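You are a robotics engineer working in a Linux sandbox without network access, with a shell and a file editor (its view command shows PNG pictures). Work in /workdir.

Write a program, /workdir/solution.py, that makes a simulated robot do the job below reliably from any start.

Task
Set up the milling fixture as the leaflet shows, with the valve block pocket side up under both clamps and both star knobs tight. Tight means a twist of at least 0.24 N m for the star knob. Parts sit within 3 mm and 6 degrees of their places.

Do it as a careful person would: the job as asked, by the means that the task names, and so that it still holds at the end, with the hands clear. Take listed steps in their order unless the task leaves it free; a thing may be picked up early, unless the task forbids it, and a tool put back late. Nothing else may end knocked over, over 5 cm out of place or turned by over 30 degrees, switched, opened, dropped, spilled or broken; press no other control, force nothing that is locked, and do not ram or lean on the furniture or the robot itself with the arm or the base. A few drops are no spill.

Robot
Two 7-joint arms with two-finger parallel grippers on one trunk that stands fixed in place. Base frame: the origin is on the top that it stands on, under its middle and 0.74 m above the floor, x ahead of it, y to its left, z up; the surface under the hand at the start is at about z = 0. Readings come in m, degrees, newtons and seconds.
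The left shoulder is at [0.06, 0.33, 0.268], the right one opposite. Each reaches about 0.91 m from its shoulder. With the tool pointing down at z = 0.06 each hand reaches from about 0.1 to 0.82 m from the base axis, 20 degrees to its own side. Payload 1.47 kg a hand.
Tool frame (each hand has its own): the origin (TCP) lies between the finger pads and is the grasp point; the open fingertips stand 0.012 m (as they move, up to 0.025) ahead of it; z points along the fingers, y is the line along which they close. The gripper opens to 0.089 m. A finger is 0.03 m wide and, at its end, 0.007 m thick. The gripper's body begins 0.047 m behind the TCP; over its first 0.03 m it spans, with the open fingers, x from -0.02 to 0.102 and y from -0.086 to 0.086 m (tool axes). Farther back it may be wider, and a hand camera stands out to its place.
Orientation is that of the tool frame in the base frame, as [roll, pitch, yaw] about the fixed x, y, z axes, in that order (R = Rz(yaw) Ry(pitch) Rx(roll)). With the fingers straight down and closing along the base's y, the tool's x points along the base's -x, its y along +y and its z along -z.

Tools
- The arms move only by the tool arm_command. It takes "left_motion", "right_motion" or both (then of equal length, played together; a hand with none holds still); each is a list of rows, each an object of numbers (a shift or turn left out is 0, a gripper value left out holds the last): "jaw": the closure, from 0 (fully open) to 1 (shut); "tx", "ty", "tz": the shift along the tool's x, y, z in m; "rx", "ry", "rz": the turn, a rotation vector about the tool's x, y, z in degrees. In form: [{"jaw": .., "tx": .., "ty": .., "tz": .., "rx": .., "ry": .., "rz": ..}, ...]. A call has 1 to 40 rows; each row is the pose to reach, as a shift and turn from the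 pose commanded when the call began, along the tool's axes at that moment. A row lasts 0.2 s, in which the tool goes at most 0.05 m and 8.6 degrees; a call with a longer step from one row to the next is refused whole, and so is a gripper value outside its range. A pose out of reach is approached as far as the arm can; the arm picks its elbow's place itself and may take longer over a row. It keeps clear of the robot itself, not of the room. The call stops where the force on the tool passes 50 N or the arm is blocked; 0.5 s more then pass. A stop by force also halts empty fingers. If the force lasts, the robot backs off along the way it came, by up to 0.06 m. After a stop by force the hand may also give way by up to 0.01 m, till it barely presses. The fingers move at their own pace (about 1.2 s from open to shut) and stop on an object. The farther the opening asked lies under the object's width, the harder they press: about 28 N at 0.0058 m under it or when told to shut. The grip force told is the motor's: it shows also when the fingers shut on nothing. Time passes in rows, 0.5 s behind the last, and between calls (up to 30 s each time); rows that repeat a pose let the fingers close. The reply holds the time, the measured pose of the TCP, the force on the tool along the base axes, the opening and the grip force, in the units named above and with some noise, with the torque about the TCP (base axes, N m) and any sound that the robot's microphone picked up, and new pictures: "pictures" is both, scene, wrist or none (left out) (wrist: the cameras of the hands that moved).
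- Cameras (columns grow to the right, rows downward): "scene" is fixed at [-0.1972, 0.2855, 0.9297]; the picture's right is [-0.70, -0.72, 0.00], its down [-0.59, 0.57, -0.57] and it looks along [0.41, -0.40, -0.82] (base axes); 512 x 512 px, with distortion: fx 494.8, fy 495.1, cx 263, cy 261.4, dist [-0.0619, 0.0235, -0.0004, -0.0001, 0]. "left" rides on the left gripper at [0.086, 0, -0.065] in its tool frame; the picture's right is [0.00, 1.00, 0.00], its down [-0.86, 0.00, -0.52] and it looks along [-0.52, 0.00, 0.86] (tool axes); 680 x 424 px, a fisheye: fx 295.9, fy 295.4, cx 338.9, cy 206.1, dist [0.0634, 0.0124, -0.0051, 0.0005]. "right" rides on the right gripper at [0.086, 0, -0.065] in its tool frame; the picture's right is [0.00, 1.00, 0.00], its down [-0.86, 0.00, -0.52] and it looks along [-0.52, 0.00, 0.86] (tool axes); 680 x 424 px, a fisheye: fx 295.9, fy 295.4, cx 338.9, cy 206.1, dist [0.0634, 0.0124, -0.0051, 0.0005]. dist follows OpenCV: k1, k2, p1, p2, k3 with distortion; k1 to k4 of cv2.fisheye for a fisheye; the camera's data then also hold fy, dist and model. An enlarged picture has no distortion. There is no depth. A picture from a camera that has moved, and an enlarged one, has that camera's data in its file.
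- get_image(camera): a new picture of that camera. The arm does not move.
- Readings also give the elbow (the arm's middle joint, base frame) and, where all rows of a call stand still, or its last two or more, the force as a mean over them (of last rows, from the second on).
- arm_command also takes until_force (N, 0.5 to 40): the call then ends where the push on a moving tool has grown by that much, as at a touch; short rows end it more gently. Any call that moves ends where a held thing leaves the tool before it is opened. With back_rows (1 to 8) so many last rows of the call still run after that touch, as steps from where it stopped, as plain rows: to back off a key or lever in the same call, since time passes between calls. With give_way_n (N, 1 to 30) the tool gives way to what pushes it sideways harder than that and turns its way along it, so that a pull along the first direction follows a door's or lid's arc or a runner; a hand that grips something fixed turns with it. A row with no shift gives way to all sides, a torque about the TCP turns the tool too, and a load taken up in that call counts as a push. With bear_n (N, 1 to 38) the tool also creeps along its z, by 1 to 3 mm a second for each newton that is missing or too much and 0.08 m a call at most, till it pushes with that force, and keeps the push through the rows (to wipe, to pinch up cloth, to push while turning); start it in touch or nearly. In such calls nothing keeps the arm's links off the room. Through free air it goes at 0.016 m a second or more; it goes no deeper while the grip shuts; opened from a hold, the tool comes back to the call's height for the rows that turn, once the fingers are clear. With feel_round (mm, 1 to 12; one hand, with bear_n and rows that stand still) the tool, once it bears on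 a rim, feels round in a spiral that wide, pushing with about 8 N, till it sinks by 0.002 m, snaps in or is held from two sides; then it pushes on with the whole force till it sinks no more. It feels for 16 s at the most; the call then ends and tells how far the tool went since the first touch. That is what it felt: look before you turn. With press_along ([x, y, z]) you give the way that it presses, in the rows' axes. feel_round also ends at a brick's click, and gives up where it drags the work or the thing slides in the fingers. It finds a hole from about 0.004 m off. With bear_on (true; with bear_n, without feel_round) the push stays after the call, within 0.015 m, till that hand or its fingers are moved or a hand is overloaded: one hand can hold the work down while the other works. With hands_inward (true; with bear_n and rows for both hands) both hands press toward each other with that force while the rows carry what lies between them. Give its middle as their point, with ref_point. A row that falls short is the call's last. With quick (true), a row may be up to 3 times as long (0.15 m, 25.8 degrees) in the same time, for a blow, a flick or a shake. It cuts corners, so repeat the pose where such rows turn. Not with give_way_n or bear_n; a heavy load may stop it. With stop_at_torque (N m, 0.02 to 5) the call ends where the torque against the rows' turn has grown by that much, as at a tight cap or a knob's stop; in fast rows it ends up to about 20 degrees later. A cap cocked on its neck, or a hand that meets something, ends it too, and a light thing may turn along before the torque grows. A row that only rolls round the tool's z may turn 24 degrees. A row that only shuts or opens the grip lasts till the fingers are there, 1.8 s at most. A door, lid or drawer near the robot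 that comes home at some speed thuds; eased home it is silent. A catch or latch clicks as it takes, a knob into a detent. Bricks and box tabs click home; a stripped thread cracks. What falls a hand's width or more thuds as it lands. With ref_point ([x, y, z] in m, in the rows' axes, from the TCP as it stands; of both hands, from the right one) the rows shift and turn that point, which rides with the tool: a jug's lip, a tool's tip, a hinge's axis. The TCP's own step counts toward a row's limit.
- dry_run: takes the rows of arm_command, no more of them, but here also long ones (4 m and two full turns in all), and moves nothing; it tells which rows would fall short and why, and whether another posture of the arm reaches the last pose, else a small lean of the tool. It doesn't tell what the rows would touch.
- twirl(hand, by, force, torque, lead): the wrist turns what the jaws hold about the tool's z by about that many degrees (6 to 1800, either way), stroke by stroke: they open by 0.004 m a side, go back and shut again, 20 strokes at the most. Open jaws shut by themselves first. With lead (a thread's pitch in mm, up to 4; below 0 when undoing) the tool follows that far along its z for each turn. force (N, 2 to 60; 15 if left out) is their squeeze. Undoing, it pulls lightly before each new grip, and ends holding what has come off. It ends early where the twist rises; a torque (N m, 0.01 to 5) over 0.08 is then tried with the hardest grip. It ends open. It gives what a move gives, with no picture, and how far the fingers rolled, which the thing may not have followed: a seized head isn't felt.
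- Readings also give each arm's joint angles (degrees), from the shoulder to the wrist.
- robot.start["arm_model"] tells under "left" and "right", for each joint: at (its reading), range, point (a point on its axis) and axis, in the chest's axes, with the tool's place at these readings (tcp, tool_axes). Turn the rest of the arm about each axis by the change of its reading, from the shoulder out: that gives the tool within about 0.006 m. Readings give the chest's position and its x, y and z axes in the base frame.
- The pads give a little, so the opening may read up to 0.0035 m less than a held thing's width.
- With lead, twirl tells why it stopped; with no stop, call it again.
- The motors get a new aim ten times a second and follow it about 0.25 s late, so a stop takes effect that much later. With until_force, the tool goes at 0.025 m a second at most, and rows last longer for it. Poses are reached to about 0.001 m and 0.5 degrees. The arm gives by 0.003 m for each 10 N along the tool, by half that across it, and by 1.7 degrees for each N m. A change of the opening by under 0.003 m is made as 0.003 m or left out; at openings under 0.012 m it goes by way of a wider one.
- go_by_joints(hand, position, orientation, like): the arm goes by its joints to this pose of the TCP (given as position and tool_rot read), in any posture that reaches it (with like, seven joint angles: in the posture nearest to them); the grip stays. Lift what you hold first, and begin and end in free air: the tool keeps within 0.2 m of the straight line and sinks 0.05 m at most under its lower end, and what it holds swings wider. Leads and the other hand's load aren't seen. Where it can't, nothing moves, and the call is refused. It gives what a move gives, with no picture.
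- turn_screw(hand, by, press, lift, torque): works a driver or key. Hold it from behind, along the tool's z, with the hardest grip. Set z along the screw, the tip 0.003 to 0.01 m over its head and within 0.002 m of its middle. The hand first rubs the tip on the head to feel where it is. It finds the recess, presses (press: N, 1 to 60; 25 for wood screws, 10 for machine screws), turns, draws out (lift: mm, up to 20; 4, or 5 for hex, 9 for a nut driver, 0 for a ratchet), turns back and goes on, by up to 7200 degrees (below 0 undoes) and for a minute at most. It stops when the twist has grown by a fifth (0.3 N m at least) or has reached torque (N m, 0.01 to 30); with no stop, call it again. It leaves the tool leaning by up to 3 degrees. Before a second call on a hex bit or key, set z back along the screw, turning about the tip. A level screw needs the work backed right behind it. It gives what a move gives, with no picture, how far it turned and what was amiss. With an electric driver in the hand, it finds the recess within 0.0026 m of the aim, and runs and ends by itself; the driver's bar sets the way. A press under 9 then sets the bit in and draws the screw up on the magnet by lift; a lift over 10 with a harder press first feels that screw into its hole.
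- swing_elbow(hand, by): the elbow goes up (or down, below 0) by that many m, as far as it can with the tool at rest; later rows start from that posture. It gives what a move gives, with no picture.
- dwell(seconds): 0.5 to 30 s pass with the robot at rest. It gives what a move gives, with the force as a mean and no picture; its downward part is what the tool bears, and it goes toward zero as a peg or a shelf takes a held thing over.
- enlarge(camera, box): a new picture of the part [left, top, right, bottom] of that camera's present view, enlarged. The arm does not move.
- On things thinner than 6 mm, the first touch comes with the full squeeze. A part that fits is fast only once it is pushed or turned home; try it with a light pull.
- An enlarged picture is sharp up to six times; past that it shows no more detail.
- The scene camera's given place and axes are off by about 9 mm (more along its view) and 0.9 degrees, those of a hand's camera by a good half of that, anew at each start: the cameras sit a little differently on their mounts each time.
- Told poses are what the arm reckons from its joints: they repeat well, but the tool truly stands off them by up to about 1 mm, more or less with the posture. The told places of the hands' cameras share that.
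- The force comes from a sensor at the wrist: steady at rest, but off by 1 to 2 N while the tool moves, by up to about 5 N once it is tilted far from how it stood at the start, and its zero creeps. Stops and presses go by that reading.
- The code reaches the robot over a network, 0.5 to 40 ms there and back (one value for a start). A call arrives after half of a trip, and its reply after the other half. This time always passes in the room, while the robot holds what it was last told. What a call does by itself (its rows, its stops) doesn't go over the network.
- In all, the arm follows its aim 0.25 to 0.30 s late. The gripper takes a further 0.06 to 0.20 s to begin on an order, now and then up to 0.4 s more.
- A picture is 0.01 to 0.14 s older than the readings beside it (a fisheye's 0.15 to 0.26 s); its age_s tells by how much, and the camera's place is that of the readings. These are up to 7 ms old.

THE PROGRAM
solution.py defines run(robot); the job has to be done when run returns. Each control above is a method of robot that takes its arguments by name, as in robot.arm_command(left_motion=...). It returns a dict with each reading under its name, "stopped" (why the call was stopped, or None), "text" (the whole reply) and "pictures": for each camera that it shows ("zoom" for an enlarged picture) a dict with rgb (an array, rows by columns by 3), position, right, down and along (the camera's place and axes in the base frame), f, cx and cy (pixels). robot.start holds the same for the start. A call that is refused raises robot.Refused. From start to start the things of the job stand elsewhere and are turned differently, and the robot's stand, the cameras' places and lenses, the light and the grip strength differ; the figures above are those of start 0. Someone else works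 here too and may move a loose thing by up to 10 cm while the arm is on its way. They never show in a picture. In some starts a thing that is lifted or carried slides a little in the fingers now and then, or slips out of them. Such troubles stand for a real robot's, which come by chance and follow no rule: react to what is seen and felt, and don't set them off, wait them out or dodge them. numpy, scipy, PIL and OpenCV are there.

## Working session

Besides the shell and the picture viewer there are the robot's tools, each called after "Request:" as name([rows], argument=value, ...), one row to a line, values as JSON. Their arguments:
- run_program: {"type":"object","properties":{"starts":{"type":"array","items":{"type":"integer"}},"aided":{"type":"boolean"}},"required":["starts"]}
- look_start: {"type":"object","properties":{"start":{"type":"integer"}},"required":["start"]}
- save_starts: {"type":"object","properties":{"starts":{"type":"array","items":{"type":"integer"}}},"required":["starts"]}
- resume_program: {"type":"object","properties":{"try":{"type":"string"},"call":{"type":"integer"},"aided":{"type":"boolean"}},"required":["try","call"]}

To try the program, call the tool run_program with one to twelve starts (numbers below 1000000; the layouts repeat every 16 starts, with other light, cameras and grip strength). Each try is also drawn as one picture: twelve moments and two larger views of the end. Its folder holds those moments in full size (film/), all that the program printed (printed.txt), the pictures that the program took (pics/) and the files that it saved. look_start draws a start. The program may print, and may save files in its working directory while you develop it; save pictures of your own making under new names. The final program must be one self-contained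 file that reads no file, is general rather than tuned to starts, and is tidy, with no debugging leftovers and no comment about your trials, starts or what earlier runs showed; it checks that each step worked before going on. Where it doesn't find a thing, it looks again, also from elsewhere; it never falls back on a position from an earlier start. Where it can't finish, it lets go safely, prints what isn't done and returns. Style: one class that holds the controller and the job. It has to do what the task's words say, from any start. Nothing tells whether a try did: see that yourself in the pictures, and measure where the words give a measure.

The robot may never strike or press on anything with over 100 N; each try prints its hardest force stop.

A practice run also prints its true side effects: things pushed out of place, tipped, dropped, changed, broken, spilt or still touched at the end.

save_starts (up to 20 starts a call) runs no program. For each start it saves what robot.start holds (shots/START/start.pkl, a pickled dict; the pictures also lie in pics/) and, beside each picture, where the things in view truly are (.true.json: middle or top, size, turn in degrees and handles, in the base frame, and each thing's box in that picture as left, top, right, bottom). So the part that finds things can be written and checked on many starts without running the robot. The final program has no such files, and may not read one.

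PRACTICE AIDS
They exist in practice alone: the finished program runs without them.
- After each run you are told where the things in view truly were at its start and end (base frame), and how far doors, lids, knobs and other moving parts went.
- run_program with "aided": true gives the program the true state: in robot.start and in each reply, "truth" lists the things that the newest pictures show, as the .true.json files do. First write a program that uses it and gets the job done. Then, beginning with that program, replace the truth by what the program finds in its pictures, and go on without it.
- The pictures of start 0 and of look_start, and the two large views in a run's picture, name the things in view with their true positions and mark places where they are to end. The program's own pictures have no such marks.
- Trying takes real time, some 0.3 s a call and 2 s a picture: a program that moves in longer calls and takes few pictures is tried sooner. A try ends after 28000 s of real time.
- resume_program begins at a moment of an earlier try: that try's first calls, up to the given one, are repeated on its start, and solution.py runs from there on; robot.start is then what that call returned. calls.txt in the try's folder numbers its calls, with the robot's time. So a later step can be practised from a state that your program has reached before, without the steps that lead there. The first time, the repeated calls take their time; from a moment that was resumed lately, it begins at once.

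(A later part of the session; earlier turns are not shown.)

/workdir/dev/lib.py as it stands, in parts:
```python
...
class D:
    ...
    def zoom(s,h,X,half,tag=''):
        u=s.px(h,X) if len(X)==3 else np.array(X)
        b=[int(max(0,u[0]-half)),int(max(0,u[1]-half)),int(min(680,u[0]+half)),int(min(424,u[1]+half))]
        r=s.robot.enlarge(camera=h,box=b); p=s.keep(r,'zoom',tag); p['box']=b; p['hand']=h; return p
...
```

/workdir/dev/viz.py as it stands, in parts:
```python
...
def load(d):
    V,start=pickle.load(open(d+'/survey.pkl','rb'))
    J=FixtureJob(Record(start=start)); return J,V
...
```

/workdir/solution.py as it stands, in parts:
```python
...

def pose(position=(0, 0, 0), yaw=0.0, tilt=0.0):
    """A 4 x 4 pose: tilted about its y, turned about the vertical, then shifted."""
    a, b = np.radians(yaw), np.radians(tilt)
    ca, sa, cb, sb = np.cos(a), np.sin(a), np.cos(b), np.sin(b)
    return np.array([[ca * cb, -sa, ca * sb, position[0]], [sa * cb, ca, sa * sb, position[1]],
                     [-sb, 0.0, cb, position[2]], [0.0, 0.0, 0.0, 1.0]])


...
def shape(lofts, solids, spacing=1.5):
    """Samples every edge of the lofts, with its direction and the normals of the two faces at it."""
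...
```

```bash
cd /workdir && python3 - <<'E'
import json,glob,numpy as np,cv2
def tiles(d,P,r):
    out=[]
    for j in sorted(glob.glob(d+'/pics/*zoom.json')):
        n=int(j.split('/')[-1][:3])
        if n<230: continue
        c=json.load(open(j)); im=cv2.imread(j[:-5]+'.png')
        v=P-np.array(c['position']); z=v@c['along']
        u=c['cx']+c['f']*(v@c['right'])/z; w=c['cy']+c['f']*(v@c['down'])/z
        if z>0 and 20<u<im.shape[1]-20 and 20<w<im.shape[0]-20 and z<0.3:
            cv2.circle(im,(int(u),int(w)),int(c['f']*r/z),(0,255,0),1)
            s=300/max(im.shape[:2]); im=cv2.resize(im,None,fx=s,fy=s)
            t=np.zeros((300,300,3),np.uint8); t[:im.shape[0],:im.shape[1]]=im[:300,:300]
            cv2.putText(t,f'{d[-3:]}:{n}',(5,20),0,0.6,(0,255,255),2); out.append(t)
    return out
a=tiles('runs/039_start164',np.array([0.268,-0.226,0.04]),0.012)[:10]
b=tiles('runs/039_start154',np.array([0.289,0.25,0.066]),0.016)
print(len(a),len(b)); b=b[-10:]
pad=lambda l:l+[np.zeros((300,300,3),np.uint8)]*(10-len(l))
sel=pad(a)+pad(b)
cv2.imwrite('tmp/check039.png',np.vstack([np.hstack(sel[i:i+5]) for i in range(0,20,5)]))
E
for d in runs/039_*; do echo -n "$(grep -c twirl $d/calls.txt) "; done; echo; cmp solution.py runs/039_start164/solution.py && echo same; cp solution.py /tmp/final_039.py
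```

```text
10 20
6 8 6 6 6 6 6 6 6 6 6 6 
same
```

View /workdir/tmp/check039.png

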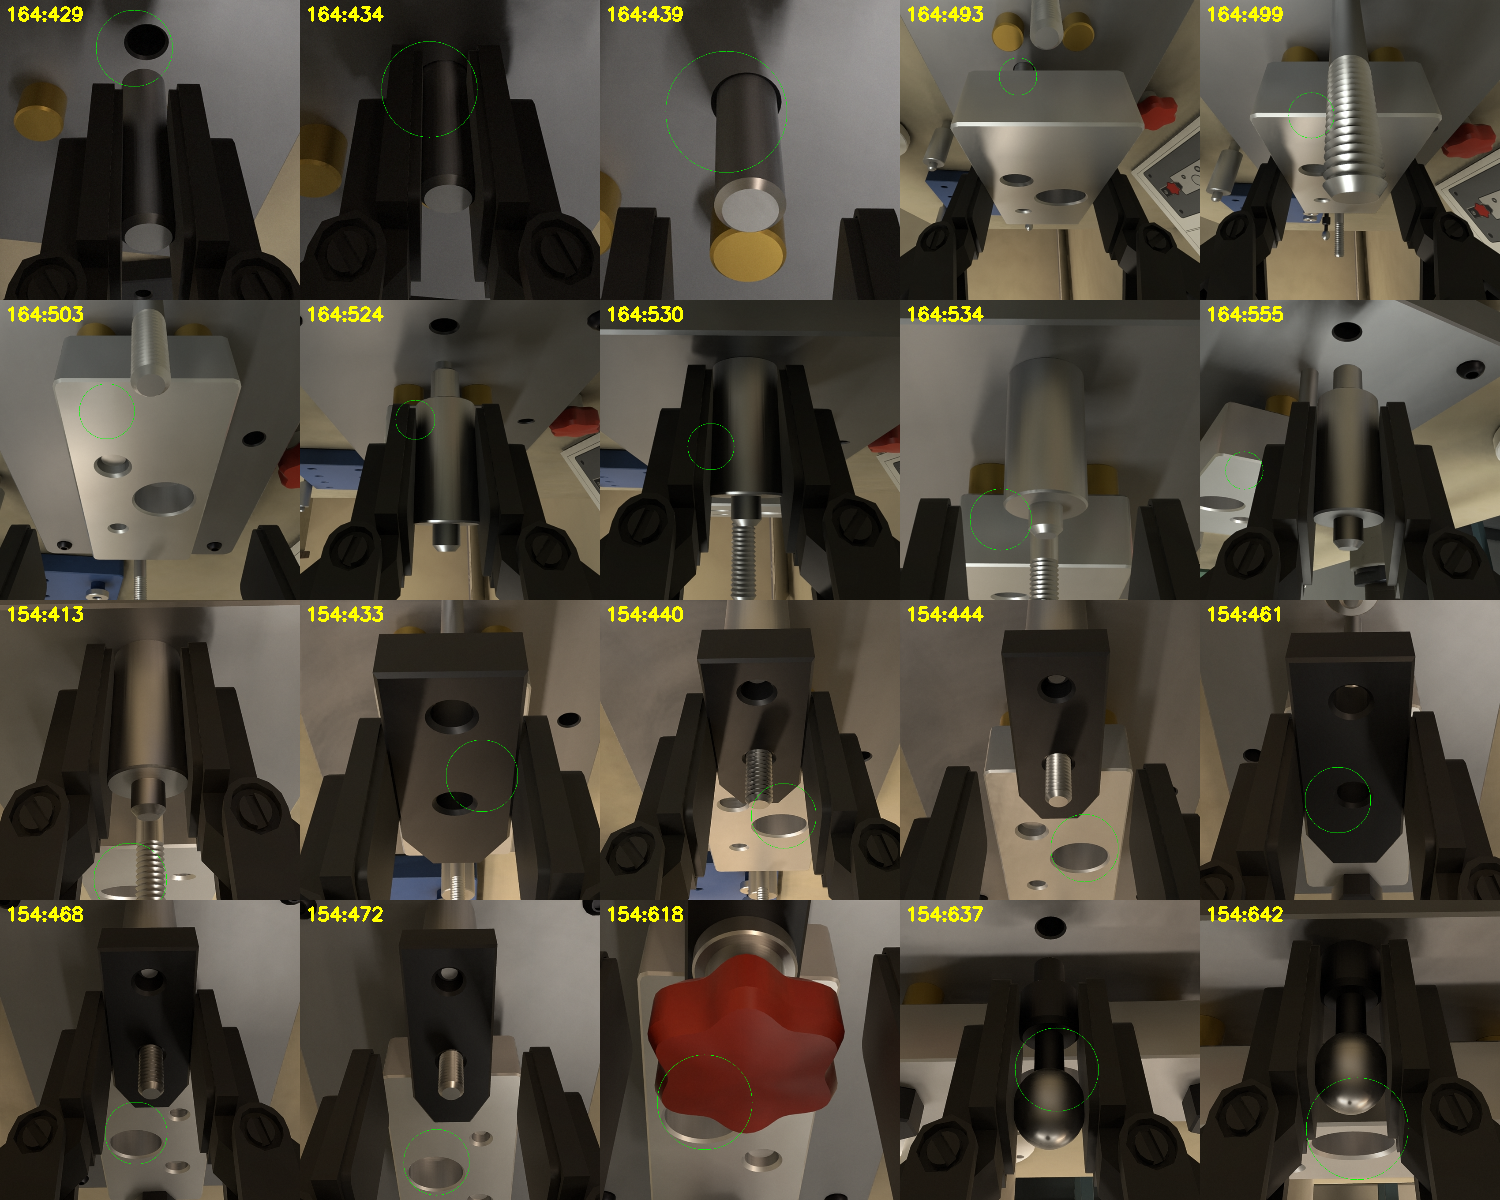

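```bash
cd /workdir && grep -n -B1 -A0 twirl runs/039_start147/calls.txt | grep -v '^--' ; python3 - <<'E'
import glob,numpy as np,cv2
d='runs/039_start147'
tw=[int(l.split()[0]) for l in open(d+'/calls.txt') if 'twirl' in l]
out=[]
for p in sorted(glob.glob(d+'/pics/*zoom.png')):
    n=int(p.split('/')[-1][:3])
    if n>=tw[0]-5:
        im=cv2.imread(p); s=300/max(im.shape[:2]); im=cv2.resize(im,None,fx=s,fy=s)
        t=np.zeros((300,300,3),np.uint8); t[:im.shape[0],:im.shape[1]]=im[:300,:300]
        cv2.putText(t,str(n),(5,20),0,0.6,(0,255,255),2); out.append(t)
print(len(out)); out=out[-20:]
out+=[np.zeros((300,300,3),np.uint8)]*(-len(out)%5)
cv2.imwrite('tmp/knob147.png',np.vstack([np.hstack(out[i:i+5]) for i in range(0,len(out),5)]))
E
```

```text
567-567 870.0 s dwell
568:568 938.8 s twirl
572-572 942.9 s arm_command
573:573 1008.5 s twirl
577-577 1012.4 s arm_command
578:578 1015.1 s twirl
583-583 1020.2 s arm_command
584:584 1022.9 s twirl
588-588 1027.2 s arm_command
589:589 1062.3 s twirl
616-616 1097.1 s dwell
617:617 1163.2 s twirl
621-621 1167.3 s arm_command
622:622 1231.2 s twirl
626-626 1235.3 s arm_command
627:627 1270.2 s twirl
20
```

View /workdir/tmp/knob147.png

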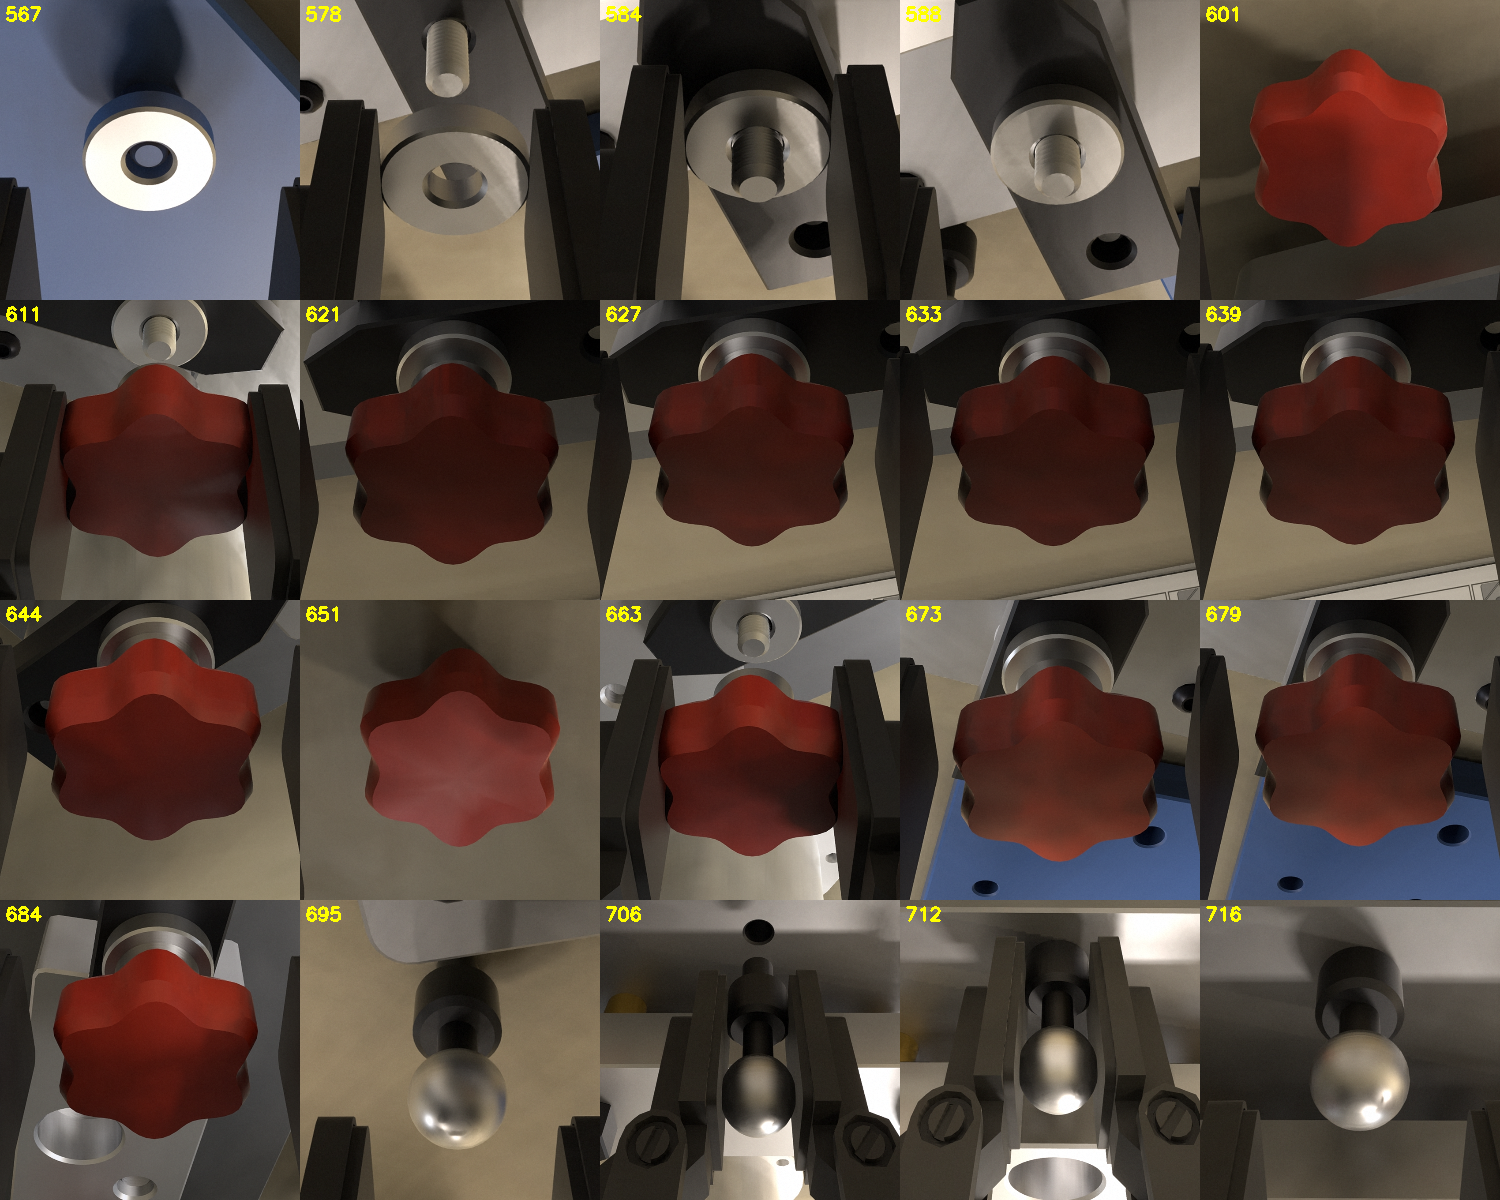

